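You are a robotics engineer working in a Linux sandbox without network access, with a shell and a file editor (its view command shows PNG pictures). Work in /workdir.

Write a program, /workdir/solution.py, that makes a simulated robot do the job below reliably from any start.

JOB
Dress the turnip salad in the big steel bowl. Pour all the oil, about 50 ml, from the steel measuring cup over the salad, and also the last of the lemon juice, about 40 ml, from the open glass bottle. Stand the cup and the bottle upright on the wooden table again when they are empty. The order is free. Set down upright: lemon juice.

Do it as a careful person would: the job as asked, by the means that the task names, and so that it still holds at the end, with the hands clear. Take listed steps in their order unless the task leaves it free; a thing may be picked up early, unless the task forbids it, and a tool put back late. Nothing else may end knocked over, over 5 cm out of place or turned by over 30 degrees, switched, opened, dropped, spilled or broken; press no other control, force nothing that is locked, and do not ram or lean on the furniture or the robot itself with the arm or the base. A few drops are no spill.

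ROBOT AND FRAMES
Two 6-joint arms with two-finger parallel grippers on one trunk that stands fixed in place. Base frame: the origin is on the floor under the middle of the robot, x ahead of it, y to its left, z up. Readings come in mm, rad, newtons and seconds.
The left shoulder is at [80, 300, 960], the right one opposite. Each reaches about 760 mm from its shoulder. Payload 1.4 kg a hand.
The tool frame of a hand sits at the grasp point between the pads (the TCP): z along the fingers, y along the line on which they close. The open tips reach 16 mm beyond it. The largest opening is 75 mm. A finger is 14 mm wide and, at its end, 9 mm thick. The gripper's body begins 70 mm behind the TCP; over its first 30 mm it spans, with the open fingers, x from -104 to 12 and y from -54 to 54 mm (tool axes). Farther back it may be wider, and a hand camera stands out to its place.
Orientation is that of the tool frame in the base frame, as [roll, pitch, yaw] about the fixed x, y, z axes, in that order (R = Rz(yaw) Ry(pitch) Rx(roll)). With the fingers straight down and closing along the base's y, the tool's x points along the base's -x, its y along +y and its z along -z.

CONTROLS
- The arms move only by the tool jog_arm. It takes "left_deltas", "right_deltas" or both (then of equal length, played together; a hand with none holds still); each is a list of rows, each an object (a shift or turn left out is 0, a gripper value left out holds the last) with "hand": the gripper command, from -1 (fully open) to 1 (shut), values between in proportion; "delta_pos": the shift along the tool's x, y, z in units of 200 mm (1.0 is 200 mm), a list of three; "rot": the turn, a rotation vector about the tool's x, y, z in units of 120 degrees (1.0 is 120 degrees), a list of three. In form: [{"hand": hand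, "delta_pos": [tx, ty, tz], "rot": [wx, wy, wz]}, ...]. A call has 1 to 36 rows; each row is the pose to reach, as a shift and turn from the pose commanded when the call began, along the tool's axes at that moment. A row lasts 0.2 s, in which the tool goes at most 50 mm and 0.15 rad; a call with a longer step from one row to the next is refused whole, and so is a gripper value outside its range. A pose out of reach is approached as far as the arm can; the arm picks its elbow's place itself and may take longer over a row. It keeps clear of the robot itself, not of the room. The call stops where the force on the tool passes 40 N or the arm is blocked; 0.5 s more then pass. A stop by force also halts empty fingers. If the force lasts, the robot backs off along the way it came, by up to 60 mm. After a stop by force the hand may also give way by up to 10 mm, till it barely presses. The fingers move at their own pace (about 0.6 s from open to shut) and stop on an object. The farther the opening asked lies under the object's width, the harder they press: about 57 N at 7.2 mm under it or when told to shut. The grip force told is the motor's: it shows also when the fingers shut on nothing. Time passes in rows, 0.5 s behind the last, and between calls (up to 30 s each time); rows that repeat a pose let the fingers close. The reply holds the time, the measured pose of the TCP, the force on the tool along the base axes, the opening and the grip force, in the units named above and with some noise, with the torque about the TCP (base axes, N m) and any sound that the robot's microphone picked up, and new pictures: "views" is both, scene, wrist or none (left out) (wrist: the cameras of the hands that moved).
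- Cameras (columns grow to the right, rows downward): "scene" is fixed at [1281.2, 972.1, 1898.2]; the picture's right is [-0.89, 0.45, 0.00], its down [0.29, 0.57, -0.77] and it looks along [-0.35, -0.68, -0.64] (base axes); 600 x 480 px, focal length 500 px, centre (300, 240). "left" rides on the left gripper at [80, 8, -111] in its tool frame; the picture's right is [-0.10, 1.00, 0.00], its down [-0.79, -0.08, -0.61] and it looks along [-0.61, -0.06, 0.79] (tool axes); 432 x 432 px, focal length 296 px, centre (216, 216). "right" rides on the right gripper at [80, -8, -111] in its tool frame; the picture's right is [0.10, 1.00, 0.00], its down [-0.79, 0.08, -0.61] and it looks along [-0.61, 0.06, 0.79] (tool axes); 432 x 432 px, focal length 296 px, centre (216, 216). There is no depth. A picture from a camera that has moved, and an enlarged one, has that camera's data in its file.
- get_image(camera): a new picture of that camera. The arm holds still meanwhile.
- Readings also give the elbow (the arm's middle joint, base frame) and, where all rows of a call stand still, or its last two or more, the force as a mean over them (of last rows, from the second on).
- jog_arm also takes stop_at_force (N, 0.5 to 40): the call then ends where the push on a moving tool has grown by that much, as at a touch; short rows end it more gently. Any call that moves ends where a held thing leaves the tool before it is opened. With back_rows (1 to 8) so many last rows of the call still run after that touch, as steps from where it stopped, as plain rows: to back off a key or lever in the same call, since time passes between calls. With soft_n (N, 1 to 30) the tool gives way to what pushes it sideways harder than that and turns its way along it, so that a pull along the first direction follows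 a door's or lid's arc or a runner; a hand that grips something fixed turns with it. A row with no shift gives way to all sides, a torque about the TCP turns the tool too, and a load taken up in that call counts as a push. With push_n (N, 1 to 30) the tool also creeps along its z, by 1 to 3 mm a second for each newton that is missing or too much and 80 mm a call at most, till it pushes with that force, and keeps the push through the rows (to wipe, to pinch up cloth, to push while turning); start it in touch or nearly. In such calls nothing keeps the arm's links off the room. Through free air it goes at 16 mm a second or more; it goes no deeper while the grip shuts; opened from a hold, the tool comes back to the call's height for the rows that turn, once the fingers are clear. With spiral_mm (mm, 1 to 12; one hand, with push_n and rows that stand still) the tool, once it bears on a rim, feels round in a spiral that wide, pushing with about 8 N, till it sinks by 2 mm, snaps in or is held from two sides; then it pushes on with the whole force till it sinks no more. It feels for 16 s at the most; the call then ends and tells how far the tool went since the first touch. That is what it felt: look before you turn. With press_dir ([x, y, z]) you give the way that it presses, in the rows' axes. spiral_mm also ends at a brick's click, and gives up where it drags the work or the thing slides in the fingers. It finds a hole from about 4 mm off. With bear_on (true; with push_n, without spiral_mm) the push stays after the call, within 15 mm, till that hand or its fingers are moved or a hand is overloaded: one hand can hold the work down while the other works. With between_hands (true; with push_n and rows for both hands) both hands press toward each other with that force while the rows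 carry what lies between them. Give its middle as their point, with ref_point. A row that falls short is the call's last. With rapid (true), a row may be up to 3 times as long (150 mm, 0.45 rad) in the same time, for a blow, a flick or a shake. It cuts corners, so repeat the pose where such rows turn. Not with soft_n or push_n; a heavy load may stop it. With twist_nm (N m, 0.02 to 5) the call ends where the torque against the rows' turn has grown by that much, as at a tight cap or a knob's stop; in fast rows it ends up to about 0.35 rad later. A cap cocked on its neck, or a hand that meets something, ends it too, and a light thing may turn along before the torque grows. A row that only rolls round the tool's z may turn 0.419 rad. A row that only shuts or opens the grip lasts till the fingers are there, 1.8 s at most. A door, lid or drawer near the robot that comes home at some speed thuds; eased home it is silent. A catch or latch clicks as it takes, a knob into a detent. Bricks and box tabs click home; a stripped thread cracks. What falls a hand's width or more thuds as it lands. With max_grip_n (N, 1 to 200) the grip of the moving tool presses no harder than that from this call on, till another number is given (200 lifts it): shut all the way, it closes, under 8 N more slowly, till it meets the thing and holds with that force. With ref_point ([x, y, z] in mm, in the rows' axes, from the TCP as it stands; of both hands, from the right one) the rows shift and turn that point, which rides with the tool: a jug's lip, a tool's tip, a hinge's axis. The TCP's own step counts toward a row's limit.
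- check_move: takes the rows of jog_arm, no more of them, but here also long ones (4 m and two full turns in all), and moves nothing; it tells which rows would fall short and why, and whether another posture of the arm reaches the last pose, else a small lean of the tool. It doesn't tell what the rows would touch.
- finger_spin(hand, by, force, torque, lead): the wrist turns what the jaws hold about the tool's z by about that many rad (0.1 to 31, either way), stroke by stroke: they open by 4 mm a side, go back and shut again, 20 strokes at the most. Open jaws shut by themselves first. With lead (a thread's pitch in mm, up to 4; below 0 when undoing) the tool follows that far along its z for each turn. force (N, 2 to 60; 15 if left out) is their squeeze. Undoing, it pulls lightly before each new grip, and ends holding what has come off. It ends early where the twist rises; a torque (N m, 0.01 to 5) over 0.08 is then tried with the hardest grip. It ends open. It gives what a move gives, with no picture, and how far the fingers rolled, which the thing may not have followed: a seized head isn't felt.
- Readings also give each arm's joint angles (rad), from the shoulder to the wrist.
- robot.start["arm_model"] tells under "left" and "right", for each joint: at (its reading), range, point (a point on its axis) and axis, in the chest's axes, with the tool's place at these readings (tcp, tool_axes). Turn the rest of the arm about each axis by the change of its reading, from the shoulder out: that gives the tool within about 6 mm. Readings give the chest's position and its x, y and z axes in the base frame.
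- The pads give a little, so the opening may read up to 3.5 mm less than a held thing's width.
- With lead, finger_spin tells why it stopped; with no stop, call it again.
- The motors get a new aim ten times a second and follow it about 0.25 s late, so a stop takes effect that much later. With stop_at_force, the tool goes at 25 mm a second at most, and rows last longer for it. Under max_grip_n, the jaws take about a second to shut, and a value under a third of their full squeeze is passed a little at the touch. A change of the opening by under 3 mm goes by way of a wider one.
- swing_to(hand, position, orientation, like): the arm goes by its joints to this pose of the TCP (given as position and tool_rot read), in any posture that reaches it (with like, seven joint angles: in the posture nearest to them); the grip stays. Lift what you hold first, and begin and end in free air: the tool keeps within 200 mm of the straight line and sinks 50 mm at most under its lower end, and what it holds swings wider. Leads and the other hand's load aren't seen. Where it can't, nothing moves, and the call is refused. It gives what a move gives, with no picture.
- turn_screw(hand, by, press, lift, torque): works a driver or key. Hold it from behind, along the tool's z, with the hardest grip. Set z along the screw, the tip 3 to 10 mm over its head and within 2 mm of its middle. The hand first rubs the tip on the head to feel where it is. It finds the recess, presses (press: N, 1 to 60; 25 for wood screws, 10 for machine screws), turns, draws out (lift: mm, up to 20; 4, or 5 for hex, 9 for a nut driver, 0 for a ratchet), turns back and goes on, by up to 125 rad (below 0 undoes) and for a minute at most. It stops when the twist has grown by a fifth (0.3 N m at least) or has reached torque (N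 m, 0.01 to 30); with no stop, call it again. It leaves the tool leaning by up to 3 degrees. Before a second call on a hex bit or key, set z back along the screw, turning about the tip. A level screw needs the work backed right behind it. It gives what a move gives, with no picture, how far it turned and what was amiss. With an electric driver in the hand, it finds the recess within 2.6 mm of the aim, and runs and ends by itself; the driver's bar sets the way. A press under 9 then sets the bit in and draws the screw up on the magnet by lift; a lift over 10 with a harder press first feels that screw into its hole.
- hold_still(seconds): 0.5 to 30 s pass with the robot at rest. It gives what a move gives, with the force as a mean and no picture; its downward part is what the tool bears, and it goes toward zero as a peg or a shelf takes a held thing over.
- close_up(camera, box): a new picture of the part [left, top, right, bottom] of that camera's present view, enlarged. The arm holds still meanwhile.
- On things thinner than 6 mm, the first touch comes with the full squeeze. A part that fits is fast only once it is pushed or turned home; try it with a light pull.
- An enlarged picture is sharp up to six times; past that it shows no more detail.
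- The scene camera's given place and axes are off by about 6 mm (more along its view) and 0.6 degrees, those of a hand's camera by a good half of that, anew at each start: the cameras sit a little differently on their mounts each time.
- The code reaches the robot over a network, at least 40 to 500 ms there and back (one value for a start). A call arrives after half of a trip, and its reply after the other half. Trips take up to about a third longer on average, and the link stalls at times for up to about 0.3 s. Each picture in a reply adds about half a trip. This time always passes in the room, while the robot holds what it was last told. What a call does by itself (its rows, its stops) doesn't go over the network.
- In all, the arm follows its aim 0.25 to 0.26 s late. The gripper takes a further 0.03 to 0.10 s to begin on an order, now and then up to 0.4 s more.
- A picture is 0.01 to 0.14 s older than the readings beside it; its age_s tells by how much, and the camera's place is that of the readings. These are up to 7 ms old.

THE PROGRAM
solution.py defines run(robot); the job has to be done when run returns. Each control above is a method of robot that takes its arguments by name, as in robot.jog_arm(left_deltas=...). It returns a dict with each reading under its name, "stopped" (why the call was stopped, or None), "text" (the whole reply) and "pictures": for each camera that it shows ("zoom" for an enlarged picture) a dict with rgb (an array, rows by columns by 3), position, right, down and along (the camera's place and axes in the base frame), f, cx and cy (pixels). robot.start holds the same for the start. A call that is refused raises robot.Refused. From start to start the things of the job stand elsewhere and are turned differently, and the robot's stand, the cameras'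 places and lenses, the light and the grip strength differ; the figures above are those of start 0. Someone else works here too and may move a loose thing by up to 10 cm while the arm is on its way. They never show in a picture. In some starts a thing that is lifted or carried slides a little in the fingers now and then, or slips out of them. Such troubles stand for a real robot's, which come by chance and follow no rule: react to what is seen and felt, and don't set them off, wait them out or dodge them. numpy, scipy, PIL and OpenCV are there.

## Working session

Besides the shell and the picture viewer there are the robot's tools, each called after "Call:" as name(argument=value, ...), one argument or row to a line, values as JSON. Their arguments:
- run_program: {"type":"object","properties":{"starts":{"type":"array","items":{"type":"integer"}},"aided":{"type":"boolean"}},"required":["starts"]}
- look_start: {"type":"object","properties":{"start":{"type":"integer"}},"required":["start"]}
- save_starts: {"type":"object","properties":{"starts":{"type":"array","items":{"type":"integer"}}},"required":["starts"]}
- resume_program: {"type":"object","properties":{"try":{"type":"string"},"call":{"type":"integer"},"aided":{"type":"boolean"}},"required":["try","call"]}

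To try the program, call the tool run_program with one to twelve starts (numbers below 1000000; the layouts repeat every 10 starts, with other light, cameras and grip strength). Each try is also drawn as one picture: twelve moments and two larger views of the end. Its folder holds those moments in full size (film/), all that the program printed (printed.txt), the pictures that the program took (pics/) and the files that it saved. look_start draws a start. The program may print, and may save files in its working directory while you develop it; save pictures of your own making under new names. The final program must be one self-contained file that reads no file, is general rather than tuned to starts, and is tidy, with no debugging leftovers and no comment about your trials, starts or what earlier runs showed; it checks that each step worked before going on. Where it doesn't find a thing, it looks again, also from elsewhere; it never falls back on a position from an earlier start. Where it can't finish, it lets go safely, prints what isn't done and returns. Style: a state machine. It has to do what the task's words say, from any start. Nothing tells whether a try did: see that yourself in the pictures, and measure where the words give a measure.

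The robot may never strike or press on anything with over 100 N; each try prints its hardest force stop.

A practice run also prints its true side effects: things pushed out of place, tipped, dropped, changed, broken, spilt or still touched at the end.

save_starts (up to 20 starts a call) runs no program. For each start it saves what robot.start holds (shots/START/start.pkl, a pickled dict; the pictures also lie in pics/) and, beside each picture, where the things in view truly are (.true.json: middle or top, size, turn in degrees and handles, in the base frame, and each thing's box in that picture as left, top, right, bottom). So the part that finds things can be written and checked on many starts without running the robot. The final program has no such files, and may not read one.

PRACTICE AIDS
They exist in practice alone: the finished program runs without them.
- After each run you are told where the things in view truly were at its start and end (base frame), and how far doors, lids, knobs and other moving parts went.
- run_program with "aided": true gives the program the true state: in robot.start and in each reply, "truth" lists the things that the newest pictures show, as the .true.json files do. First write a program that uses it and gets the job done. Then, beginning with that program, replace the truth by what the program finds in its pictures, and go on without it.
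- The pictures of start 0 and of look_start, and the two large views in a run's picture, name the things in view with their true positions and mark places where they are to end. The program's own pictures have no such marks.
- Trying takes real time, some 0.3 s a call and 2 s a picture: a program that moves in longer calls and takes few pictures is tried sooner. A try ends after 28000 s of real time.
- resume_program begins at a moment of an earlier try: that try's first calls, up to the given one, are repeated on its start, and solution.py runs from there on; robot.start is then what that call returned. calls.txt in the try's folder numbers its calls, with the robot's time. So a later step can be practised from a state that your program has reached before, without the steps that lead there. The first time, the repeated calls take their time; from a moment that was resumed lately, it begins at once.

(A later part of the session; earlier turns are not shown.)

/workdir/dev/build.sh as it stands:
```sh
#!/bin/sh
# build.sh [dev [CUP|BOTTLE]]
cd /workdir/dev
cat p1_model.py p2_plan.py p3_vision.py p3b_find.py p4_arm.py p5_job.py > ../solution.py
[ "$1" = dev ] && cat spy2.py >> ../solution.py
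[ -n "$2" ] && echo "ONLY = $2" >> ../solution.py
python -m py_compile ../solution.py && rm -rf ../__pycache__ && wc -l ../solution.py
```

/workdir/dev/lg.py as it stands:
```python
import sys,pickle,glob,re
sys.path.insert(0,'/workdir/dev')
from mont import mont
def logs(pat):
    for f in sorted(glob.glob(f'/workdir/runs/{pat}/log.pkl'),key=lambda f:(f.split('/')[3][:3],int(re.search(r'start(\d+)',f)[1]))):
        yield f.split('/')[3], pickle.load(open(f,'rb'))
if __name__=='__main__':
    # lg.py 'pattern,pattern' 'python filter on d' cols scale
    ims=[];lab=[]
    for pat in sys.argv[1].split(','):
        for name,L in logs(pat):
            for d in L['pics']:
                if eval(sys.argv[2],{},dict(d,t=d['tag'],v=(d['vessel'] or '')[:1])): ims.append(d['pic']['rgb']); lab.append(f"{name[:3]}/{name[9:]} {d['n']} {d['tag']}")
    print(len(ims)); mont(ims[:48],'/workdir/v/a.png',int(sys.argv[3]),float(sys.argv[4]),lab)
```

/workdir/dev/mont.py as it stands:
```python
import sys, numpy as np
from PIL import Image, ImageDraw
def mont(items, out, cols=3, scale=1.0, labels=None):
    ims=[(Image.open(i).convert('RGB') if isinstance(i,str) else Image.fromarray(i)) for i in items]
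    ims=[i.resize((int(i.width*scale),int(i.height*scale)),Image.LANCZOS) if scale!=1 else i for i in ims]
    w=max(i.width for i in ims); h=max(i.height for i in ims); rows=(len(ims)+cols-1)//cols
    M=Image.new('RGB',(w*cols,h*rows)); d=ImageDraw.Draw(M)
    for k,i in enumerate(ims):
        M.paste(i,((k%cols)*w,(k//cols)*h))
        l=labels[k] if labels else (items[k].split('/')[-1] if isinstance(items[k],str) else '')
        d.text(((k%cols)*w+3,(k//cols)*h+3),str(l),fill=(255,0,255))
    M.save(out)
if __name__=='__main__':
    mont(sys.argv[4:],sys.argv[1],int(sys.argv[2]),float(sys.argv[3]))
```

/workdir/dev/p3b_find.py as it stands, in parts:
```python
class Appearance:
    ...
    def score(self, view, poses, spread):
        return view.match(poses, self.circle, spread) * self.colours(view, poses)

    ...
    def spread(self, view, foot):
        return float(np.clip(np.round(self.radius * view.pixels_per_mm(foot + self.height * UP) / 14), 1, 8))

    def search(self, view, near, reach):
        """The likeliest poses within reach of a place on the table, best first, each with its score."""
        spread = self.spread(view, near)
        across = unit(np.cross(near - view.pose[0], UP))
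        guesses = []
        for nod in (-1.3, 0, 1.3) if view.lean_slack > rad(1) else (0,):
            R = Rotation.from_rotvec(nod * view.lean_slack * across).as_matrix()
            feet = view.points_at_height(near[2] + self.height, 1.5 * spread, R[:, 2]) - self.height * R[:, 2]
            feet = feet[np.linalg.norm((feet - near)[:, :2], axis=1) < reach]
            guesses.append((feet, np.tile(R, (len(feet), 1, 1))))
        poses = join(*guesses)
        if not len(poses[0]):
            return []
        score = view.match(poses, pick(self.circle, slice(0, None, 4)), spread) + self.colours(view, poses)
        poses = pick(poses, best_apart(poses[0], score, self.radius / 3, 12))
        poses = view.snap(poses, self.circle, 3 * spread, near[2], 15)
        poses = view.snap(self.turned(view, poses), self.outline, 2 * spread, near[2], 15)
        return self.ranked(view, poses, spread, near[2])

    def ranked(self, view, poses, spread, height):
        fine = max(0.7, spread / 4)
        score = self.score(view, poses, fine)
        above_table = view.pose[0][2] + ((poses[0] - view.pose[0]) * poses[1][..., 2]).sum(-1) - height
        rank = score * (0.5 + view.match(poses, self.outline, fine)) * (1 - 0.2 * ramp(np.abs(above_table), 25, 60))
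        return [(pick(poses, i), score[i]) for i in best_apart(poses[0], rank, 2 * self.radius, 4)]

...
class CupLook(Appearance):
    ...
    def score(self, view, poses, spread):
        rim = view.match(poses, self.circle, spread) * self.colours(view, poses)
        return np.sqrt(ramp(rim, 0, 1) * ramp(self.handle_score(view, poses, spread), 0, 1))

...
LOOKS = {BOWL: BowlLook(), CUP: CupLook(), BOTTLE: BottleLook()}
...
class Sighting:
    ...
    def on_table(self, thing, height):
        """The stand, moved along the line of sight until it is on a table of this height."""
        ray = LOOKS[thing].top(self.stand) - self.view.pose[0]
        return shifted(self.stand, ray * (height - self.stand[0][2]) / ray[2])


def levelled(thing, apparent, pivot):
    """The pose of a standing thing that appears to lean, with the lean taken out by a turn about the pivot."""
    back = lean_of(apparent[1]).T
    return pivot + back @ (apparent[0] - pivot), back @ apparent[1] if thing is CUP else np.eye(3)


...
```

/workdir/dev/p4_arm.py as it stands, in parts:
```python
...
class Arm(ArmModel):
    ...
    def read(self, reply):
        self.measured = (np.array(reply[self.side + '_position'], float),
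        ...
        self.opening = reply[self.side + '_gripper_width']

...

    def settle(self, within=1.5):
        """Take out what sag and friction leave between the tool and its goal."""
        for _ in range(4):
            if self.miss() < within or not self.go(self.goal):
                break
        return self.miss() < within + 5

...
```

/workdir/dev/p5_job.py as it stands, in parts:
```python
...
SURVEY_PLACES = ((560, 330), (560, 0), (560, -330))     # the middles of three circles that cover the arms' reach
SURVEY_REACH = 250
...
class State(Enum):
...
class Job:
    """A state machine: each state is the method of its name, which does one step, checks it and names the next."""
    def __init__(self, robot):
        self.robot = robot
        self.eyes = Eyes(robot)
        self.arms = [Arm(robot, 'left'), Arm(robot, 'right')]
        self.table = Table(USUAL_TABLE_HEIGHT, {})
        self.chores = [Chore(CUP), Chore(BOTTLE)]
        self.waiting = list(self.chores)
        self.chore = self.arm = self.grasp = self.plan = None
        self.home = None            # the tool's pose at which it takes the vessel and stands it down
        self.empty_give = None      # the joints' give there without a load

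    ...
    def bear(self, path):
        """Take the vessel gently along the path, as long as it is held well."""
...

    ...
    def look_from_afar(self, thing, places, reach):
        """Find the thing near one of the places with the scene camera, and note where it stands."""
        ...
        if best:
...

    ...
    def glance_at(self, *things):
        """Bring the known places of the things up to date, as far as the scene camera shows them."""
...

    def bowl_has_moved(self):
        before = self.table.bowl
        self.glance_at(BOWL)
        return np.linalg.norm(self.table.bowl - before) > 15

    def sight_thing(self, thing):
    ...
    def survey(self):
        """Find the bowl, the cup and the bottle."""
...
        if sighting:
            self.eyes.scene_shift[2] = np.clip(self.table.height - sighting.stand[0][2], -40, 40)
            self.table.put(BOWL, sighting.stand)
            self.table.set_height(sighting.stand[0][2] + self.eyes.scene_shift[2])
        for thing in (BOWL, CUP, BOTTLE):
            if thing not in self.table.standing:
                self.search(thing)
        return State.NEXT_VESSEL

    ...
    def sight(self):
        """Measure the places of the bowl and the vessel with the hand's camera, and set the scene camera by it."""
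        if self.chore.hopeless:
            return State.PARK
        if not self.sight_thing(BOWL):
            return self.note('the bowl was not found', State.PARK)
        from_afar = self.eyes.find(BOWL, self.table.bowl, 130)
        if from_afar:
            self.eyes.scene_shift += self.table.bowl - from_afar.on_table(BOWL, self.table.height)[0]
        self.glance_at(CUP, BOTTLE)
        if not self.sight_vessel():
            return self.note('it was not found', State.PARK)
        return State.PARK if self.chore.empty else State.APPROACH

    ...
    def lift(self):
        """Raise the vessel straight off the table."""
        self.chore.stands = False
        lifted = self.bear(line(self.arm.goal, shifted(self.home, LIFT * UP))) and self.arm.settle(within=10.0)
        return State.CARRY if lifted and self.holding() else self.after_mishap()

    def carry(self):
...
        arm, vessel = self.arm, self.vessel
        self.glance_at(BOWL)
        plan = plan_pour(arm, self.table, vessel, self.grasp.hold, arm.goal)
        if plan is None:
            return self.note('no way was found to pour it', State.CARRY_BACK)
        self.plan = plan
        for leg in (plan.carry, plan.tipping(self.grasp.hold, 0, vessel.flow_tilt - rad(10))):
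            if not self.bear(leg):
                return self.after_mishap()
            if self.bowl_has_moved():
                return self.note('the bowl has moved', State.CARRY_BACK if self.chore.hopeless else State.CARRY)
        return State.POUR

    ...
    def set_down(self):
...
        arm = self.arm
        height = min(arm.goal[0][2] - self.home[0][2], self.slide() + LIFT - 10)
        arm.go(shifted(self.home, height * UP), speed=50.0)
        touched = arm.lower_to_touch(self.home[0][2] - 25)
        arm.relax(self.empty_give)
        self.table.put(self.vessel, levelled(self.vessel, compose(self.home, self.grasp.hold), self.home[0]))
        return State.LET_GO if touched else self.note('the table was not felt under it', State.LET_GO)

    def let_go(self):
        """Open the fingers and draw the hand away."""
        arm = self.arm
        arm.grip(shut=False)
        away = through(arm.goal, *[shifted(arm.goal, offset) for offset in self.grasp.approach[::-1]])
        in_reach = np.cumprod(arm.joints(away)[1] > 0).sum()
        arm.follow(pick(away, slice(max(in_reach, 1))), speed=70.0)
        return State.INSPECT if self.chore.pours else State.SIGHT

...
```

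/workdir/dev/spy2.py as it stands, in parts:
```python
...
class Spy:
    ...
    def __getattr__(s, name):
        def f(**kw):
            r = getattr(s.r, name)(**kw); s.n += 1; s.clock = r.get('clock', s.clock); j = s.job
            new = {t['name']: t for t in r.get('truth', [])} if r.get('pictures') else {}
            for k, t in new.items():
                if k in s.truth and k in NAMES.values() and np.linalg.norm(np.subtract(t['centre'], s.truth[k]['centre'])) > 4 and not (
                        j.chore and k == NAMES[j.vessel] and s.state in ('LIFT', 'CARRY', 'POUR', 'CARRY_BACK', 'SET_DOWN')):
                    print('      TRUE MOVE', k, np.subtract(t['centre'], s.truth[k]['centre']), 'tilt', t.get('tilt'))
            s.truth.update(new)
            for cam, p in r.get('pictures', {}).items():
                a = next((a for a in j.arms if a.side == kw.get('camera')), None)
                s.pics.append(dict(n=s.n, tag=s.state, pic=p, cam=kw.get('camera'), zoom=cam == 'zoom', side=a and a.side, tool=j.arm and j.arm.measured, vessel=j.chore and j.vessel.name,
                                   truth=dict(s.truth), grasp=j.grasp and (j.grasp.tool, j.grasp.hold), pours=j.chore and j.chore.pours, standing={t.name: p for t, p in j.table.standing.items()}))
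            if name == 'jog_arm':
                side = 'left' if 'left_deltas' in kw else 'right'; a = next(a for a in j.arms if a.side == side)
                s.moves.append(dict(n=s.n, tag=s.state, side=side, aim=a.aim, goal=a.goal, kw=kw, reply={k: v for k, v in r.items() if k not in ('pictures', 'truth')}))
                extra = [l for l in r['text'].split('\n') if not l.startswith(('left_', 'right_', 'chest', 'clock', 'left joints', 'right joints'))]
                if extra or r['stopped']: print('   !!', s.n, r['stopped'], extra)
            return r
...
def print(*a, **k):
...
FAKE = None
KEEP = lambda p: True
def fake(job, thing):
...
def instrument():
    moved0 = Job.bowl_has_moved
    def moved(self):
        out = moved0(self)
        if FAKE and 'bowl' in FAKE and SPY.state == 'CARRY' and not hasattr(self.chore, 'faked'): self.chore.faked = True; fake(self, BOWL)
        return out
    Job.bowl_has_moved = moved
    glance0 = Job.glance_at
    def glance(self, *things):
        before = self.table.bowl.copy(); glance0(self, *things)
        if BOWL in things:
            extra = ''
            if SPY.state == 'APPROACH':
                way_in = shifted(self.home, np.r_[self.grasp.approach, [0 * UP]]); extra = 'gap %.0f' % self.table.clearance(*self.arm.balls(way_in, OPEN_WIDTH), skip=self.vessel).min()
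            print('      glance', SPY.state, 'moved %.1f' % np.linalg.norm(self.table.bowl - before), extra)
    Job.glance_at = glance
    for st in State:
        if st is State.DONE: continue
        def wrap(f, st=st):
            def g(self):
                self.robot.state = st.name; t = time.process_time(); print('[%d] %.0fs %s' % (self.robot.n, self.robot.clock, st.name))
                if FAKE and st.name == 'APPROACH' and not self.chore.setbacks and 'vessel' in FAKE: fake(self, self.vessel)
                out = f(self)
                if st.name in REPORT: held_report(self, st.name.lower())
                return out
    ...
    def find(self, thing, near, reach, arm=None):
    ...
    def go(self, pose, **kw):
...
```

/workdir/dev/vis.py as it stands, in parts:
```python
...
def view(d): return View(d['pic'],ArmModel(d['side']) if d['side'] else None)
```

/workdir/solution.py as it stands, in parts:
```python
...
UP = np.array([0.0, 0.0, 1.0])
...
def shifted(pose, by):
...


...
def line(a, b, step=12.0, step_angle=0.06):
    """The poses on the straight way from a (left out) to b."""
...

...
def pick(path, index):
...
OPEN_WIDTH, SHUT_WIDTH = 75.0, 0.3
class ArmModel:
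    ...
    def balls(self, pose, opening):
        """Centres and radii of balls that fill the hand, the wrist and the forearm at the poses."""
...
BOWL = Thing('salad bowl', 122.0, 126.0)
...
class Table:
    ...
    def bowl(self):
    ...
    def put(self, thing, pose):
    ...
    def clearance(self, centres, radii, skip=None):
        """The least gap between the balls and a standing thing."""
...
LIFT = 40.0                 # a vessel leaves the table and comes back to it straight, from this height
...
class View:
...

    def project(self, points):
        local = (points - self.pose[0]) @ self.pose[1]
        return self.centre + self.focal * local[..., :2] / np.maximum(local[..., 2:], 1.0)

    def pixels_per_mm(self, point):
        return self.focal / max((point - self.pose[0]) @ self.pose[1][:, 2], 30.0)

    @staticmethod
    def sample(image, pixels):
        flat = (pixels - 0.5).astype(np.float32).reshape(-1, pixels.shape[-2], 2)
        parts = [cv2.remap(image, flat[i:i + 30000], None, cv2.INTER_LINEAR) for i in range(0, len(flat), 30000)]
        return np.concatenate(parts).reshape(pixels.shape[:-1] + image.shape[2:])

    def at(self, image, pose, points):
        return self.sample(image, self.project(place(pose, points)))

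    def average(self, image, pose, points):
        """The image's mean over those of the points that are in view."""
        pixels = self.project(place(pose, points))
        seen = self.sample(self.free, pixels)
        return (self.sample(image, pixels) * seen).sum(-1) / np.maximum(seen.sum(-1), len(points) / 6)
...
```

```bash
cd /workdir/dev; mkdir -p old/v17 && cp p*.py spy2.py old/v17/ && python - <<'E'
def sub(path, a, b, n=1):
    s = open(path).read(); assert s.count(a) == n, (path, a, s.count(a)); open(path, 'w').write(s.replace(a, b))
F, P = 'p3b_find.py', 'p5_job.py'
sub(F, '''    def search(self, view, near, reach):
''', '''    @staticmethod
    def fine(spread):
        return max(0.7, spread / 4)

    def search(self, view, near, reach):
''')
sub(F, "        fine = max(0.7, spread / 4)\n", "        fine = self.fine(spread)\n")
sub(F, '''        return shifted(self.stand, ray * (height - self.stand[0][2]) / ray[2])
''', '''        return shifted(self.stand, ray * (height - self.stand[0][2]) / ray[2])

    def refutes(self, thing, earlier):
        """Whether this pose fits the picture clearly better than that of an earlier sighting by the same fixed camera.
        Where a part of the thing is hidden, a pose beside the right one may fit a little better."""
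        look, pose = LOOKS[thing], shifted(earlier.apparent, self.view.pose[0] - earlier.view.pose[0])
        return self.score > look.score(self.view, pick(pose, None), look.fine(look.spread(self.view, pose[0])))[0] + 0.2
''')
sub('p4_arm.py', '''    def settle(self, within=1.5):
''', '''    def settle(self, within=1.5, as_long_as=None):
''')
sub('p4_arm.py', "not self.go(self.goal):", "not self.go(self.goal, as_long_as=as_long_as):")
sub(P, '''        self.home = None            # the tool's pose''', '''        self.bowl_from_afar = None  # the scene camera's sighting of the bowl at its present place
        self.home = None            # the tool's pose''')
sub(P, '''    def bowl_has_moved(self):
        before = self.table.bowl
        self.glance_at(BOWL)
        return np.linalg.norm(self.table.bowl - before) > 15
''', '''    def watch_bowl(self):
        """Bring the bowl's place up to date with the scene camera; tells whether it has moved enough to matter."""
        before = self.table.bowl
        sighting = self.eyes.find(BOWL, before, 130)
        if sighting and (not self.bowl_from_afar or sighting.refutes(BOWL, self.bowl_from_afar)):
            self.bowl_from_afar = sighting
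            self.table.put(BOWL, sighting.on_table(BOWL, self.table.height))
        return np.linalg.norm(self.table.bowl - before) > 15
''')
sub(P, "self.glance_at(BOWL)", "self.watch_bowl()", 3)
sub(P, "self.bowl_has_moved()", "self.watch_bowl()")
sub(P, '''        sighting = self.look_from_afar(BOWL, SURVEY_PLACES, SURVEY_REACH)
''', '''        sighting = self.bowl_from_afar = self.look_from_afar(BOWL, SURVEY_PLACES, SURVEY_REACH)
''')
sub(P, '''        if from_afar:
''', '''        if from_afar:
            self.bowl_from_afar = from_afar
''')
sub(P, '''        lifted = self.bear(line(self.arm.goal, shifted(self.home, LIFT * UP))) and self.arm.settle(within=10.0)
''', '''        lifted = self.bear(line(self.arm.goal, shifted(self.home, LIFT * UP))) and self.arm.settle(10.0, self.holding)
''')
sub(P, "height = min(arm.goal[0][2] - self.home[0][2],", "height = min(arm.measured[0][2] - self.home[0][2],")
sub(P, "return State.INSPECT if self.chore.pours else State.SIGHT", "return State.INSPECT if self.chore.pours or self.chore.hopeless else State.SIGHT")
# ---- the logger
s = open('spy2.py').read()
a, b = s.index("    moved0 = Job.bowl_has_moved"), s.index("    for st in State:")
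s = s[:a] + '''    watch0, refutes0 = Job.watch_bowl, Sighting.refutes
    def watch(self):
        before = self.table.bowl.copy(); out = watch0(self); extra = ''
        if SPY.state == 'APPROACH':
            way_in = shifted(self.home, np.r_[self.grasp.approach, [0 * UP]]); extra = 'gap %.0f' % self.table.clearance(*self.arm.balls(way_in, OPEN_WIDTH), skip=self.vessel).min()
        print('      glance', SPY.state, 'moved %.1f' % np.linalg.norm(self.table.bowl - before), extra)
        if FAKE and 'bowl' in FAKE and SPY.state == 'CARRY':
            self.chore.faked = getattr(self.chore, 'faked', 0) + 1
            if self.chore.faked == 2:
                before = self.table.bowl.copy(); fake(self, BOWL); self.bowl_from_afar.apparent = shifted(self.bowl_from_afar.apparent, self.table.bowl - before)
        return out
    def refutes(self, thing, earlier):
        look, pose = LOOKS[thing], shifted(earlier.apparent, self.view.pose[0] - earlier.view.pose[0])
        print('      refute new %.2f old %.2f' % (self.score, look.score(self.view, pick(pose, None), look.fine(look.spread(self.view, pose[0])))[0]))
        return refutes0(self, thing, earlier)
    Job.watch_bowl, Sighting.refutes = watch, refutes
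''' + s[b:]
s = s.replace("'left joints', 'right joints'))]", "'left joints', 'right joints', 'stops so far'))]")
open('spy2.py', 'w').write(s)
E
./build.sh; awk 'length>120 {print FNR": "length": "$0}' ../solution.py; grep -n "glance_at\|watch_bowl" p5_job.py; sed -n '/    def carry(self)/,/    def let_go/p' p5_job.py
```

```text
1507 ../solution.py
138:    def glance_at(self, *things):
144:    def watch_bowl(self):
242:        self.glance_at(CUP, BOTTLE)
255:        self.watch_bowl()
290:        self.glance_at(self.vessel)
312:        self.watch_bowl()
320:            if self.watch_bowl():
339:        self.watch_bowl()
    def carry(self):
        """Bring the vessel over the bowl and tip it to just short of flowing, with an eye on the bowl."""
        arm, vessel = self.arm, self.vessel
        self.watch_bowl()
        plan = plan_pour(arm, self.table, vessel, self.grasp.hold, arm.goal)
        if plan is None:
            return self.note('no way was found to pour it', State.CARRY_BACK)
        self.plan = plan
        for leg in (plan.carry, plan.tipping(self.grasp.hold, 0, vessel.flow_tilt - rad(10))):
            if not self.bear(leg):
                return self.after_mishap()
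            if self.watch_bowl():
                return self.note('the bowl has moved', State.CARRY_BACK if self.chore.hopeless else State.CARRY)
        return State.POUR

    def pour(self):
        """Tip the vessel slowly, let it drain, and right it again over the bowl."""
        arm, vessel, tip = self.arm, self.vessel, self.plan.tip
        tipped = arm.follow(self.plan.tipping(self.grasp.hold, vessel.flow_tilt - rad(10), np.pi), 70.0, 0.22,
                            rows_per_call=10, as_long_as=lambda: arm.opening >= vessel.pouring_width)
        if tipped:
            self.robot.hold_still(seconds=vessel.drain_seconds)
            self.chore.pours += 1
        reached = np.argmin(angle_between(tip[1], arm.goal[1]))
        upright = arm.follow(backward(pick(tip, slice(reached + 1))), 110.0, 0.5, rows_per_call=12)
        return State.CARRY_BACK if tipped and upright and arm.opening >= vessel.pouring_width else self.after_mishap()

    def carry_back(self):
        """Bring the vessel to just above its place, the higher the farther it has slid."""
        arm, slide = self.arm, self.slide()
        self.watch_bowl()
        hold = compose(self.grasp.hold, (-slide * UP, np.eye(3)))
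        way = plan_return(arm, self.table, self.vessel, hold, shifted(self.home, slide * UP), arm.goal)
        if way:
            self.home, path = shifted(way[0], -slide * UP), way[1]
        else:
            came = self.plan.carry if self.plan else pick(arm.goal, None)
            reached = np.argmin(np.linalg.norm(came[0] - arm.goal[0], axis=1))
            path = shifted(backward(pick(came, slice(reached + 1))), slide * UP)
        there = arm.follow(path, 90.0, 0.45, rows_per_call=12, as_long_as=lambda: self.slide() < slide + 10)
        if arm.opening >= SHUT_WIDTH and (there or self.chore.setbacks >= 2 * MAX_SETBACKS):
            return State.SET_DOWN
        return self.after_mishap()

    def set_down(self):
        """Lower the vessel until the table bears it."""
        arm = self.arm
        height = min(arm.measured[0][2] - self.home[0][2], self.slide() + LIFT - 10)
        arm.go(shifted(self.home, height * UP), speed=50.0)
        touched = arm.lower_to_touch(self.home[0][2] - 25)
        arm.relax(self.empty_give)
        self.table.put(self.vessel, levelled(self.vessel, compose(self.home, self.grasp.hold), self.home[0]))
        return State.LET_GO if touched else self.note('the table was not felt under it', State.LET_GO)

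    def let_go(self):
```

```bash
cd /workdir/dev; sed -i "s/^KEEP = lambda p: True/KEEP = lambda p: p['tag'] != 'SURVEY' or p.get('found')/" spy2.py; ./build.sh dev
```

```text
1635 ../solution.py
```

Call:
run_program(
  starts=[310459,90214,46120,271831,655362,118903,902744,38415,560786,724097,199938,481169],
  aided=false,
)

```text
start 310459: the program ran to its end; ended at 306 s after 176 calls; force stops 1, the hardest at 41 N; side effects: none; picture: runs/017_start310459/film.png
truly, at the start (base frame, mm): measuring cup middle [540.0, 248.0, 916.0], turned -38.0 degrees; steel salad bowl middle [532.0, -11.0, 953.0], turned -84.0 degrees; prep table top [896.0, 58.0, 890.0], turned 90.0 degrees; lemon juice bottle middle [531.0, -205.0, 984.0], turned -38.0 degrees; small glass prep bowl middle [703.0, 370.0, 913.0], turned 90.0 degrees; lemon juice bottle cap middle [720.0, -330.0, 901.0], turned 90.0 degrees; small glass prep bowl middle [714.0, 473.0, 913.0], turned 130.0 degrees
truly, at the end (base frame, mm): measuring cup middle [542.0, 251.0, 916.0], turned -38.0 degrees; steel salad bowl middle [532.0, -11.0, 953.0], turned -84.0 degrees; prep table top [896.0, 58.0, 890.0], turned 90.0 degrees; lemon juice bottle middle [555.0, -206.0, 984.0], turned -38.0 degrees
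A move of the right arm was refused: the controller broke the call off; the robot may have moved
bottle: the arm was stopped
   !! 168 stopped in row 3 (right hand): the force on the tool passed its limit at 41 N (the readings are from after the stop); the commanded pose is now the measured one ['stopped in row 3 (right hand): the force on the tool passed its limit at 41 N (the readings are from after the stop); the comma
end 175 306.3

start 90214: the program ran to its end; ended at 281 s after 181 calls; force stops 0; side effects: none; picture: runs/017_start90214/film.png
truly, at the start (base frame, mm): measuring cup middle [519.0, 277.0, 916.0], turned -108.0 degrees; steel salad bowl middle [514.0, -113.0, 953.0], turned -87.0 degrees; prep table top [846.0, 58.0, 890.0], turned 90.0 degrees; lemon juice bottle middle [554.0, -295.0, 984.0], turned -109.0 degrees; small glass prep bowl middle [653.0, 370.0, 913.0], turned 90.0 degrees; lemon juice bottle cap middle [670.0, -330.0, 901.0], turned 90.0 degrees; small glass prep bowl middle [664.0, 473.0, 913.0], turned 130.0 degrees; measuring tablespoon middle [732.0, 163.0, 900.0], turned 38.0 degrees; small glass prep bowl middle [749.0, 261.0, 913.0], turned 170.0 degrees
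truly, at the end (base frame, mm): measuring cup middle [531.0, 280.0, 916.0], turned -97.0 degrees; steel salad bowl middle [514.0, -113.0, 953.0], turned -87.0 degrees; prep table top [846.0, 58.0, 890.0], turned 90.0 degrees; lemon juice bottle middle [622.0, -349.0, 984.0], turned -119.0 degrees; lemon juice bottle cap middle [670.0, -330.0, 901.0], turned 90.0 degrees; small glass prep bowl middle [653.0, 370.0, 913.0], turned 90.0 degrees
truly, parts that move: processor spindle turns from 0 (shut) to 360 (open) degrees: 0 at the start, 0 to 0 on the way, 0 at the end; processor speed dial turns from 0 (shut) to 100 (open) degrees: 0 at the start, 0 to 0 on the way, 0 at the end
A move of the right arm was refused: the controller broke the call off; the robot may have moved
bottle: the arm was stopped
end 180 280.9

start 46120: the program ran to its end; ended at 296 s after 178 calls; force stops 0; side effects: none; picture: runs/017_start46120/film.png
truly, at the start (base frame, mm): measuring cup middle [642.0, 225.0, 916.0], turned -31.0 degrees; steel salad bowl middle [582.0, -75.0, 953.0], turned 85.0 degrees; prep table top [946.0, 58.0, 890.0], turned 90.0 degrees; lemon juice bottle middle [578.0, -412.0, 984.0], turned -101.0 degrees; small glass prep bowl middle [753.0, 370.0, 913.0], turned 90.0 degrees; lemon juice bottle cap middle [770.0, -330.0, 901.0], turned 90.0 degrees; small glass prep bowl middle [764.0, 473.0, 913.0], turned 130.0 degrees; measuring tablespoon middle [832.0, 163.0, 900.0], turned 38.0 degrees
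truly, at the end (base frame, mm): measuring cup middle [643.0, 237.0, 916.0], turned -19.0 degrees; steel salad bowl middle [582.0, -75.0, 953.0], turned 85.0 degrees; prep table top [946.0, 58.0, 890.0], turned 90.0 degrees; lemon juice bottle middle [591.0, -446.0, 984.0], turned -100.0 degrees
truly, parts that move: processor spindle turns from 0 (shut) to 360 (open) degrees: 0 at the start, 0 to 0 on the way, 0 at the end
A move of the right arm was refused: the controller broke the call off; the robot may have moved
bottle: the arm was stopped
end 177 295.6

start 271831: the program ran to its end; ended at 243 s after 167 calls; force stops 0; side effects: none; picture: runs/017_start271831/film.png
truly, at the start (base frame, mm): measuring cup middle [551.0, 387.0, 916.0], turned 64.0 degrees; steel salad bowl middle [537.0, -13.0, 953.0], turned -1.0 degrees; prep table top [896.0, 108.0, 890.0], turned 90.0 degrees; lemon juice bottle middle [568.0, -239.0, 984.0], turned -12.0 degrees; small glass prep bowl middle [714.0, 523.0, 913.0], turned 130.0 degrees; small glass prep bowl middle [703.0, 420.0, 913.0], turned 90.0 degrees; lemon juice bottle cap middle [720.0, -280.0, 901.0], turned 90.0 degrees
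truly, at the end (base frame, mm): measuring cup middle [559.0, 387.0, 916.0], turned 64.0 degrees; steel salad bowl middle [537.0, -13.0, 953.0], turned -1.0 degrees; prep table top [896.0, 108.0, 890.0], turned 90.0 degrees; lemon juice bottle middle [557.0, -240.0, 984.0], turned -12.0 degrees
truly, parts that move: processor spindle turns from 0 (shut) to 360 (open) degrees: 0 at the start, 0 to 0 on the way, 0 at the end
A move of the right arm was refused: the controller broke the call off; the robot may have moved
end 166 242.5

start 655362: the program ran to its end; ended at 261 s after 168 calls; force stops 0; side effects: none; picture: runs/017_start655362/film.png
truly, at the start (base frame, mm): measuring cup middle [485.0, 256.0, 916.0], turned -91.0 degrees; steel salad bowl middle [618.0, -22.0, 953.0], turned 90.0 degrees; prep table top [896.0, 58.0, 890.0], turned 90.0 degrees; lemon juice bottle middle [525.0, -233.0, 984.0], turned -73.0 degrees; small glass prep bowl middle [703.0, 370.0, 913.0], turned 90.0 degrees; lemon juice bottle cap middle [720.0, -330.0, 901.0], turned 90.0 degrees; small glass prep bowl middle [714.0, 473.0, 913.0], turned 130.0 degrees
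truly, at the end (base frame, mm): measuring cup middle [488.0, 254.0, 916.0], turned -100.0 degrees; steel salad bowl middle [618.0, -22.0, 953.0], turned 90.0 degrees; prep table top [896.0, 58.0, 890.0], turned 90.0 degrees; lemon juice bottle middle [527.0, -234.0, 984.0], turned -67.0 degrees
A move of the right arm was refused: the controller broke the call off; the robot may have moved
bottle: the arm was stopped
end 167 260.9

start 118903: the program ran to its end; ended at 444 s after 261 calls; force stops 0; side effects: lemon juice broken; lemon juice was dropped, not set down; picture: runs/017_start118903/film.png
truly, at the start (base frame, mm): measuring cup middle [472.0, 189.0, 916.0], turned -86.0 degrees; steel salad bowl middle [544.0, -85.0, 953.0], turned -173.0 degrees; prep table top [896.0, 8.0, 890.0], turned 90.0 degrees; lemon juice bottle middle [509.0, -436.0, 984.0], turned 138.0 degrees; small glass prep bowl middle [703.0, 320.0, 913.0], turned 90.0 degrees; lemon juice bottle cap middle [720.0, -380.0, 901.0], turned 90.0 degrees; small glass prep bowl middle [714.0, 423.0, 913.0], turned 130.0 degrees
truly, at the end (base frame, mm): measuring cup middle [479.0, 185.0, 916.0], turned -87.0 degrees; steel salad bowl middle [544.0, -85.0, 953.0], turned -173.0 degrees; prep table top [896.0, 8.0, 890.0], turned 90.0 degrees; lemon juice bottle middle [-8247.0, 11599.0, -59906.0], turned 133.0 degrees
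A move of the right arm was refused: the controller broke the call off; the robot may have moved
bottle: the arm was stopped
   !! 171 None ['heard: crash']
bottle: it was not found again
Not done: the lemon juice was not seen to be all poured (it was not found again).
Not done: the bottle was not seen standing on the table (it was not found again).
end 260 444.1

start 902744: the program ran to its end; ended at 403 s after 235 calls; force stops 0; side effects: lemon juice tipped; lemon juice was dropped, not set down; picture: runs/017_start902744/film.png
truly, at the start (base frame, mm): measuring cup middle [519.0, 277.0, 916.0], turned -108.0 degrees; steel salad bowl middle [514.0, -113.0, 953.0], turned -87.0 degrees; prep table top [846.0, 58.0, 890.0], turned 90.0 degrees; lemon juice bottle middle [554.0, -295.0, 984.0], turned -109.0 degrees; small glass prep bowl middle [653.0, 370.0, 913.0], turned 90.0 degrees; lemon juice bottle cap middle [670.0, -330.0, 901.0], turned 90.0 degrees; small glass prep bowl middle [664.0, 473.0, 913.0], turned 130.0 degrees; measuring tablespoon middle [732.0, 163.0, 900.0], turned 38.0 degrees; small glass prep bowl middle [749.0, 261.0, 913.0], turned 170.0 degrees
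truly, at the end (base frame, mm): measuring cup middle [523.0, 265.0, 916.0], turned -154.0 degrees; steel salad bowl middle [514.0, -113.0, 953.0], turned -87.0 degrees; prep table top [846.0, 58.0, 890.0], turned 90.0 degrees; lemon juice bottle middle [599.0, -438.0, 920.0], turned 56.0 degrees; small glass prep bowl middle [653.0, 370.0, 913.0], turned 90.0 degrees
truly, parts that move: processor spindle turns from 0 (shut) to 360 (open) degrees: 0 at the start, 0 to 0 on the way, 0 at the end
measuring cup: it has slid in the fingers
A move of the right arm was refused: the controller broke the call off; the robot may have moved
bottle: the arm was stopped
   !! 200 None ['heard: thud']
   !! 201 None ['right hand out of reach, approached as far as the arm can: row 12 (row 12: joint 5 at its end (1 is at the shoulder); short by 8.0 mm and 0.0 rad)']
   !! 202 None ['right hand out of reach, approached as far as the arm can: row 22 (row 22: joint 4 at its end (1 is at the shoulder); short by 8.0 mm and 0.035 rad)']
   !! 229 None ["right hand out of reach, approached as far as the arm can: row 11 (row 11: the arm can't take that pose from this posture; short by 10.0 mm and 0.017 rad)"]
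end 234 402.9

start 38415: the program ran to its end; ended at 277 s after 164 calls; force stops 0; side effects: none; picture: runs/017_start38415/film.png
truly, at the start (base frame, mm): measuring cup middle [515.0, 258.0, 916.0], turned -76.0 degrees; steel salad bowl middle [500.0, -65.0, 953.0], turned -2.0 degrees; prep table top [846.0, 58.0, 890.0], turned 90.0 degrees; lemon juice bottle middle [547.0, -256.0, 984.0], turned -50.0 degrees; small glass prep bowl middle [653.0, 370.0, 913.0], turned 90.0 degrees; lemon juice bottle cap middle [670.0, -330.0, 901.0], turned 90.0 degrees; small glass prep bowl middle [664.0, 473.0, 913.0], turned 130.0 degrees; measuring tablespoon middle [732.0, 163.0, 900.0], turned 38.0 degrees; small glass prep bowl middle [749.0, 261.0, 913.0], turned 170.0 degrees
truly, at the end (base frame, mm): measuring cup middle [528.0, 253.0, 916.0], turned -92.0 degrees; steel salad bowl middle [500.0, -65.0, 953.0], turned -2.0 degrees; prep table top [846.0, 58.0, 890.0], turned 90.0 degrees; lemon juice bottle middle [533.0, -259.0, 984.0], turned -50.0 degrees; small glass prep bowl middle [653.0, 370.0, 913.0], turned 90.0 degrees
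truly, parts that move: processor spindle turns from 0 (shut) to 360 (open) degrees: 0 at the start, 0 to 0 on the way, 0 at the end
A move of the right arm was refused: the controller broke the call off; the robot may have moved
end 163 276.5

start 560786: the program ran to its end; ended at 388 s after 232 calls; force stops 0; side effects: none; picture: runs/017_start560786/film.png
truly, at the start (base frame, mm): measuring cup middle [536.0, 310.0, 916.0], turned -46.0 degrees; steel salad bowl middle [570.0, -33.0, 953.0], turned 90.0 degrees; prep table top [896.0, 108.0, 890.0], turned 90.0 degrees; lemon juice bottle middle [471.0, -268.0, 984.0], turned 121.0 degrees; small glass prep bowl middle [703.0, 420.0, 913.0], turned 90.0 degrees; lemon juice bottle cap middle [720.0, -280.0, 901.0], turned 90.0 degrees
truly, at the end (base frame, mm): measuring cup middle [545.0, 299.0, 916.0], turned -66.0 degrees; steel salad bowl middle [570.0, -33.0, 953.0], turned 91.0 degrees; prep table top [896.0, 108.0, 890.0], turned 90.0 degrees; lemon juice bottle middle [457.0, -259.0, 984.0], turned 111.0 degrees
truly, parts that move: processor spindle turns from 0 (shut) to 360 (open) degrees: 0 at the start, 0 to 0 on the way, 0 at the end
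bottle: it has slid in the fingers
end 232 387.7

start 724097: the program ran to its end; ended at 296 s after 167 calls; force stops 0; side effects: none; picture: runs/017_start724097/film.png
truly, at the start (base frame, mm): measuring cup middle [553.0, 208.0, 916.0], turned 56.0 degrees; steel salad bowl middle [568.0, -22.0, 953.0], turned 90.0 degrees; prep table top [846.0, 58.0, 890.0], turned 90.0 degrees; lemon juice bottle middle [498.0, -192.0, 984.0], turned -175.0 degrees; small glass prep bowl middle [653.0, 370.0, 913.0], turned 90.0 degrees; lemon juice bottle cap middle [670.0, -330.0, 901.0], turned 90.0 degrees; small glass prep bowl middle [664.0, 473.0, 913.0], turned 130.0 degrees; measuring tablespoon middle [732.0, 163.0, 900.0], turned 38.0 degrees; small glass prep bowl middle [749.0, 261.0, 913.0], turned 170.0 degrees
truly, at the end (base frame, mm): measuring cup middle [560.0, 203.0, 916.0], turned 58.0 degrees; steel salad bowl middle [568.0, -22.0, 953.0], turned 90.0 degrees; prep table top [846.0, 58.0, 890.0], turned 90.0 degrees; lemon juice bottle middle [496.0, -189.0, 984.0], turned -175.0 degrees
A move of the right arm was refused: the controller broke the call off; the robot may have moved
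end 166 295.8

start 199938: the program ran to its end; ended at 269 s after 181 calls; force stops 0; side effects: none; picture: runs/017_start199938/film.png
truly, at the start (base frame, mm): measuring cup middle [456.0, 289.0, 916.0], turned -85.0 degrees; steel salad bowl middle [544.0, -27.0, 953.0], turned -105.0 degrees; prep table top [896.0, 58.0, 890.0], turned 90.0 degrees; lemon juice bottle middle [540.0, -269.0, 984.0], turned -104.0 degrees; small glass prep bowl middle [703.0, 370.0, 913.0], turned 90.0 degrees; lemon juice bottle cap middle [720.0, -330.0, 901.0], turned 90.0 degrees; small glass prep bowl middle [714.0, 473.0, 913.0], turned 130.0 degrees
truly, at the end (base frame, mm): measuring cup middle [461.0, 291.0, 916.0], turned -75.0 degrees; steel salad bowl middle [544.0, -27.0, 953.0], turned -105.0 degrees; prep table top [896.0, 58.0, 890.0], turned 90.0 degrees; lemon juice bottle middle [592.0, -338.0, 984.0], turned -100.0 degrees
truly, parts that move: processor spindle turns from 0 (shut) to 360 (open) degrees: 0 at the start, 0 to 0 on the way, 0 at the end
A move of the right arm was refused: the controller broke the call off; the robot may have moved
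bottle: the arm was stopped
end 180 269.1

start 481169: the program ran to its end; ended at 270 s after 172 calls; force stops 0; side effects: none; picture: runs/017_start481169/film.png
truly, at the start (base frame, mm): measuring cup middle [540.0, 248.0, 916.0], turned -38.0 degrees; steel salad bowl middle [532.0, -11.0, 953.0], turned -84.0 degrees; prep table top [896.0, 58.0, 890.0], turned 90.0 degrees; lemon juice bottle middle [531.0, -205.0, 984.0], turned -38.0 degrees; small glass prep bowl middle [703.0, 370.0, 913.0], turned 90.0 degrees; lemon juice bottle cap middle [720.0, -330.0, 901.0], turned 90.0 degrees; small glass prep bowl middle [714.0, 473.0, 913.0], turned 130.0 degrees
truly, at the end (base frame, mm): measuring cup middle [543.0, 258.0, 916.0], turned -27.0 degrees; steel salad bowl middle [532.0, -11.0, 953.0], turned -84.0 degrees; prep table top [896.0, 58.0, 890.0], turned 90.0 degrees; lemon juice bottle middle [534.0, -220.0, 984.0], turned -33.0 degrees
A move of the right arm was refused: the controller broke the call off; the robot may have moved
bottle: the arm was stopped
   !! 165 None ["right hand out of reach, approached as far as the arm can: row 1 (row 1: the arm can't take that pose from this posture; short by 0.0 mm and 0.07 rad)"]
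end 171 269.5
```

```bash
cd /workdir; for d in runs/017_*; do echo "== $d $(stat -c %y $d/log.txt | cut -c12-19): $(grep -B60 'was refused' $d/log.txt | grep '^\[' | tail -1)"; grep -n -i "refus\|broke" $d/calls.txt | head -3; done; echo; sed -n 160,174p runs/017_start118903/calls.txt; sed -n '/was refused/,$p' runs/017_start118903/log.txt | cut -c1-120 | head -24
```

```text
== runs/017_start118903 20:02:36: [154] 258s CARRY_BACK
== runs/017_start199938 19:08:45: [156] 232s CARRY_BACK
== runs/017_start271831 18:54:40: [154] 222s SET_DOWN
== runs/017_start310459 19:10:44: [152] 260s CARRY_BACK
== runs/017_start38415 18:55:01: [154] 260s SET_DOWN
== runs/017_start46120 19:09:28: [152] 254s CARRY_BACK
== runs/017_start481169 19:06:13: [150] 234s CARRY_BACK
== runs/017_start560786 19:07:54: 
== runs/017_start655362 19:04:46: [148] 232s CARRY_BACK
== runs/017_start724097 19:08:01: [147] 262s SET_DOWN
== runs/017_start90214 19:10:32: [156] 241s CARRY_BACK
== runs/017_start902744 19:29:38: [177] 282s POUR

160 270.1 s jog_arm
161 273.1 s jog_arm
162 274.6 s jog_arm
163 276.0 s jog_arm
164 277.3 s jog_arm
165 278.7 s jog_arm
166 280.0 s jog_arm
167 281.4 s jog_arm
168 282.7 s jog_arm
169 284.0 s jog_arm
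170 289.8 s jog_arm
171 291.3 s jog_arm
172 295.1 s jog_arm
173 298.0 s jog_arm
174 298.3 s get_image
A move of the right arm was refused: the controller broke the call off; the robot may have moved
bottle: the arm was stopped
[156] 258s CARRY_BACK
      [158] find salad bowl scene [550.7 -88.2 891.8] score 0.83 lean 0.3
      refute new 0.83 old 0.83
      glance CARRY_BACK moved 0.0 
[161] 273s SET_DOWN
        down: goal 23.1 measured 9.8 [-13.6 -65.8]
        down: goal 18.1 measured 6.1 [-14.1 -66.3]
        down: goal 13.1 measured 2.3 [-14.4 -66.3]
        down: goal 8.1 measured 1.6 [-13.2 -66.8]
        down: goal 3.1 measured 1.2 [-11.9 -68.2]
        down: goal -1.9 measured 1.1 [-10.5 -68.6]
        down: goal -6.9 measured 0.9 [ -9.4 -69.4]
        down: goal -11.9 measured 0.8 [ -8.  -70.1]
[170] 290s LET_GO
   !! 171 None ['heard: crash']
[172] 295s INSPECT
      [176] find bottle right none
      [180] find bottle right none
      [186] find bottle right none
      [187] find bottle scene none
      [190] find bottle scene none
      [192] find bottle scene none
```

```bash
cd /workdir/dev; python - <<'E'
from lg import *
import numpy as np
np.set_printoptions(precision=1,suppress=True,linewidth=200)
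for name,L in logs('017_*'):
    ms=[m for m in L['moves'] if m['side']=='right']
    # the first move after which aim and reading part
    prev=None
    for i,m in enumerate(ms[:-1]):
        r=m['reply']; d=np.array(r['right_position'])-ms[i+1]['aim'][0]
        if prev is not None and np.linalg.norm(d-prev)>14 and m['tag']!='LIFT' and i>5:
            print(name,m['n'],m['tag'],'rows',len(m['kw']['right_deltas']),'dt %.1f'%(r['clock']-ms[i-1]['reply']['clock']),'read-aim before',prev,'after',d); break
        prev=d
print(L['moves'][-1]['reply'].keys()); print(L['moves'][-1]['reply']['text'])
E
```

```text
017_start46120 158 CARRY_BACK rows 11 dt 6.0 read-aim before [ -4.6   1.5 -17.1] after [  4.2 -37.6 -28.9]
017_start90214 161 CARRY_BACK rows 12 dt 7.7 read-aim before [ -5.1  -0.7 -17.3] after [ 58.7 -60.3 -35. ]
017_start118903 159 CARRY_BACK rows 11 dt 9.0 read-aim before [ -5.   -2.6 -13.4] after [  30.3 -131.9  -30.6]
017_start199938 161 CARRY_BACK rows 12 dt 7.5 read-aim before [-3.3 -2.9 -9.4] after [ 36.3 -63.2 -41.3]
017_start310459 156 SET_DOWN rows 17 dt 7.1 read-aim before [ -2.7  -0.8 -11.6] after [  7.4  -0.2 -47.4]
017_start481169 154 SET_DOWN rows 17 dt 5.6 read-aim before [ -1.7  -1.3 -11.9] after [ -1.2 -17.3 -20.9]
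017_start560786 148 SET_DOWN rows 7 dt 2.2 read-aim before [16.3  0.9 35.5] after [ 2.2 -0.3  2.1]
017_start655362 153 CARRY_BACK rows 11 dt 6.1 read-aim before [ -1.9  -3.7 -16.2] after [ -3.5  -2.9 -34.2]
017_start902744 187 CARRY_BACK rows 10 dt 7.8 read-aim before [  2.8  -1.2 -11.4] after [-121.9  -58.4  -32.8]
dict_keys(['stopped', 'text', 'clock', 'left_position', 'left_tool_rot', 'left_contact_force', 'left_wrist_torque', 'left_gripper_width', 'left_grip_force', 'left_joint angles', 'left_elbow', 'right_position', 'right_tool_rot', 'right_contact_force', 'right_wrist_torque', 'right_gripper_width', 'right_grip_force', 'right_joint angles', 'right_elbow', "right joints allow a turn about the tool's z of", 'chest position', 'chest axes'])
clock: 402.9
left_position: [289.8, 328.9, 1151.0]
left_tool_rot: [3.136, 0.771, -3.135]
left_contact_force: [2.1, -1.1, 2.0]
left_wrist_torque: [0.01, 0.03, 0.03]
left_gripper_width: 75.1
left_grip_force: 0.1
left_joint angles: [-0.187, -0.468, 0.0, 1.599, 1.248, 1.45, -0.129]
left_elbow: [-37.0, 280.0, 1196.9]
right_position: [241.8, -281.1, 1036.8]
right_tool_rot: [2.853, 0.621, 2.969]
right_contact_force: [-0.1, 1.5, 0.9]
right_wrist_torque: [0.01, -0.06, 0.02]
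right_gripper_width: 75.2
right_grip_force: 0.0
right_joint angles: [-0.15, -0.737, 0.0, 2.154, 1.098, 1.295, 0.019]
right_elbow: [-97.9, -278.3, 1155.3]
right joints allow a turn about the tool's z of: [2.443, -2.443]
chest position: [-0.1, 0.1, 960.0]
chest axes: [[1.0, 0.0, 0.0], [0.0, 1.0, 0.0], [0.0, 0.0, 1.0]]
```

```bash
cd /workdir; for s in 271831 38415 724097; do echo "== $s"; grep -B5 -A3 "was refused" runs/017_start$s/log.txt | cut -c1-70; done; cd dev; python - <<'E'
from lg import *
import numpy as np
np.set_printoptions(precision=1,suppress=True,linewidth=200)
for pat in ('017_start271831','017_start38415','017_start724097'):
  for name,L in logs(pat):
    ms=[m for m in L['moves'] if m['side']=='right' and m['tag'] in('SET_DOWN','LET_GO')]
    print(name)
    for m in ms[-5:]:
        r=m['reply']; print('  ',m['n'],m['tag'],r['clock'],'aim_before',m['aim'][0],'read',np.array(r['right_position']),'F',r['right_contact_force'])
E
grep -v "jog_arm$\|close_up$\|get_image$\|hold_still$" ../runs/017_start118903/calls.txt | head; sed -n 152,158p ../runs/017_start118903/calls.txt; grep -A22 "slid in" ../runs/017_start902744/log.txt | cut -c1-110
```

```text
== 271831
[154] 222s SET_DOWN
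        down: goal 30.0 measured 31.3 [0.3 0. ]
        down: goal 25.0 measured 25.8 [ 1.  -0.2]
        down: goal 20.0 measured 20.5 [ 0.6 -0.2]
        down: goal 15.0 measured 15.7 [ 1.  -0.1]
A move of the right arm was refused: the controller broke the call off
        down: goal 15.0 measured 15.7 [ 1.  -0.1]
[159] 230s LET_GO
[161] 236s INSPECT
== 38415
      [152] find salad bowl scene [504.1 -84.4 881.2] score 0.80 lean 
      refute new 0.80 old 0.78
      glance CARRY_BACK moved 0.0 
[154] 260s SET_DOWN
        down: goal 30.0 measured 31.1 [-0.3 -0.3]
A move of the right arm was refused: the controller broke the call off
        down: goal 30.0 measured 31.1 [-0.3 -0.3]
[156] 264s LET_GO
[158] 269s INSPECT
== 724097
[143] 255s CARRY_BACK
      [145] find salad bowl scene [579.3 -16.  895.9] score 0.83 lean 
      refute new 0.83 old 0.84
      glance CARRY_BACK moved 0.0 
[147] 262s SET_DOWN
A move of the right arm was refused: the controller broke the call off
        down: goal 40.0 measured 43.0 [ 0.2 -0.6]
        down: goal 35.0 measured 30.3 [-5.8 -2. ]
        down: goal 30.0 measured 26.2 [-5.7 -1.8]
017_start271831
   157 SET_DOWN 226.2 aim_before [ 582.8 -238.9 1006.7] read [ 576.  -239.2  990.6] F [0.7, 0.3, -0.4]
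   158 SET_DOWN 227.4 aim_before [ 582.8 -238.9 1001.7] read [ 576.4 -239.1  985.8] F [1.1, 0.9, -0.2]
   159 SET_DOWN 230.3 aim_before [ 582.8 -238.9  996.6] read [ 568.9 -240.1  970.4] F [-7.4, -1.9, -2.6]
   160 LET_GO 232.7 aim_before [ 578.2 -239.   983.5] read [ 568.7 -239.   970.6] F [0.0, -0.2, 0.3]
   161 LET_GO 236.3 aim_before [ 578.2 -239.   983.5] read [ 425.8 -256.7 1051.8] F [-0.1, -1.0, -3.3]
017_start38415
   155 SET_DOWN 261.1 aim_before [ 555.5 -258.  1019.6] read [ 547.7 -257.9  995.3] F [0.3, -0.4, 0.3]
   156 SET_DOWN 263.5 aim_before [ 554.8 -256.4 1004. ] read [ 541.3 -258.2  984.2] F [-2.0, 0.6, -1.5]
   157 LET_GO 265.3 aim_before [ 549.7 -256.9  994. ] read [ 541.3 -257.9  984.2] F [-1.6, -0.2, -1.2]
   158 LET_GO 269.0 aim_before [ 549.7 -256.9  994. ] read [ 409.2 -323.9 1062.1] F [1.6, 1.6, -3.8]
017_start724097
   157 SET_DOWN 278.2 aim_before [ 508.8 -184.4  977.2] read [ 500.8 -185.9  971.8] F [-0.7, -1.0, 5.2]
   158 SET_DOWN 279.7 aim_before [ 508.8 -184.4  972.2] read [ 501.7 -184.4  971.9] F [0.8, -0.8, 5.5]
   159 SET_DOWN 281.0 aim_before [ 508.8 -184.4  967.2] read [ 501.4 -184.5  972.2] F [0.7, 0.4, 0.3]
   160 LET_GO 282.8 aim_before [ 504.8 -183.2  972.6] read [ 497.8 -184.4  968.7] F [-2.4, -0.4, -0.5]
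   161 LET_GO 286.8 aim_before [ 504.8 -183.2  972.6] read [ 400.  -301.  1032.9] F [-0.5, 0.4, -1.1]
152 252.3 s jog_arm
153 255.3 s jog_arm
154 258.2 s jog_arm
155 258.4 s close_up
156 259.0 s close_up
157 263.1 s close_up
158 263.7 s close_up
measuring cup: it has slid in the fingers
[81] 144s CARRY_BACK
      [83] find salad bowl scene [ 550.8 -214.7  843.1] score 0.65 lean 1.1
      refute new 0.65 old 0.60
      glance CARRY_BACK moved 0.0 
[86] 154s SET_DOWN
        down: goal 46.5 measured 40.2 [-0.2 -0.1]
        down: goal 41.5 measured 34.3 [-0.4 -0.4]
        down: goal 36.5 measured 31.8 [ 0.5 -0.9]
        down: goal 31.5 measured 28.1 [ 0.1 -1.1]
        down: goal 26.5 measured 23.6 [ 0.5 -1.1]
        down: goal 21.5 measured 20.5 [ 0.9 -0.9]
        down: goal 16.5 measured 15.9 [ 0.9 -0.7]
        down: goal 11.5 measured 14.7 [ 3.1 -1. ]
        down: goal 6.5 measured 14.5 [ 5.3 -0.7]
        down: goal 1.5 measured 13.8 [ 5.9 -1.3]
[97] 169s LET_GO
[99] 173s INSPECT
      [103] find measuring cup left [567.4 285.3 892. ] score 0.90 lean 1.1 liquid 0.001
[103] 177s PARK
[104] 181s NEXT_VESSEL
[104] 181s CHOOSE_ARM
[104] 181s SIGHT
```

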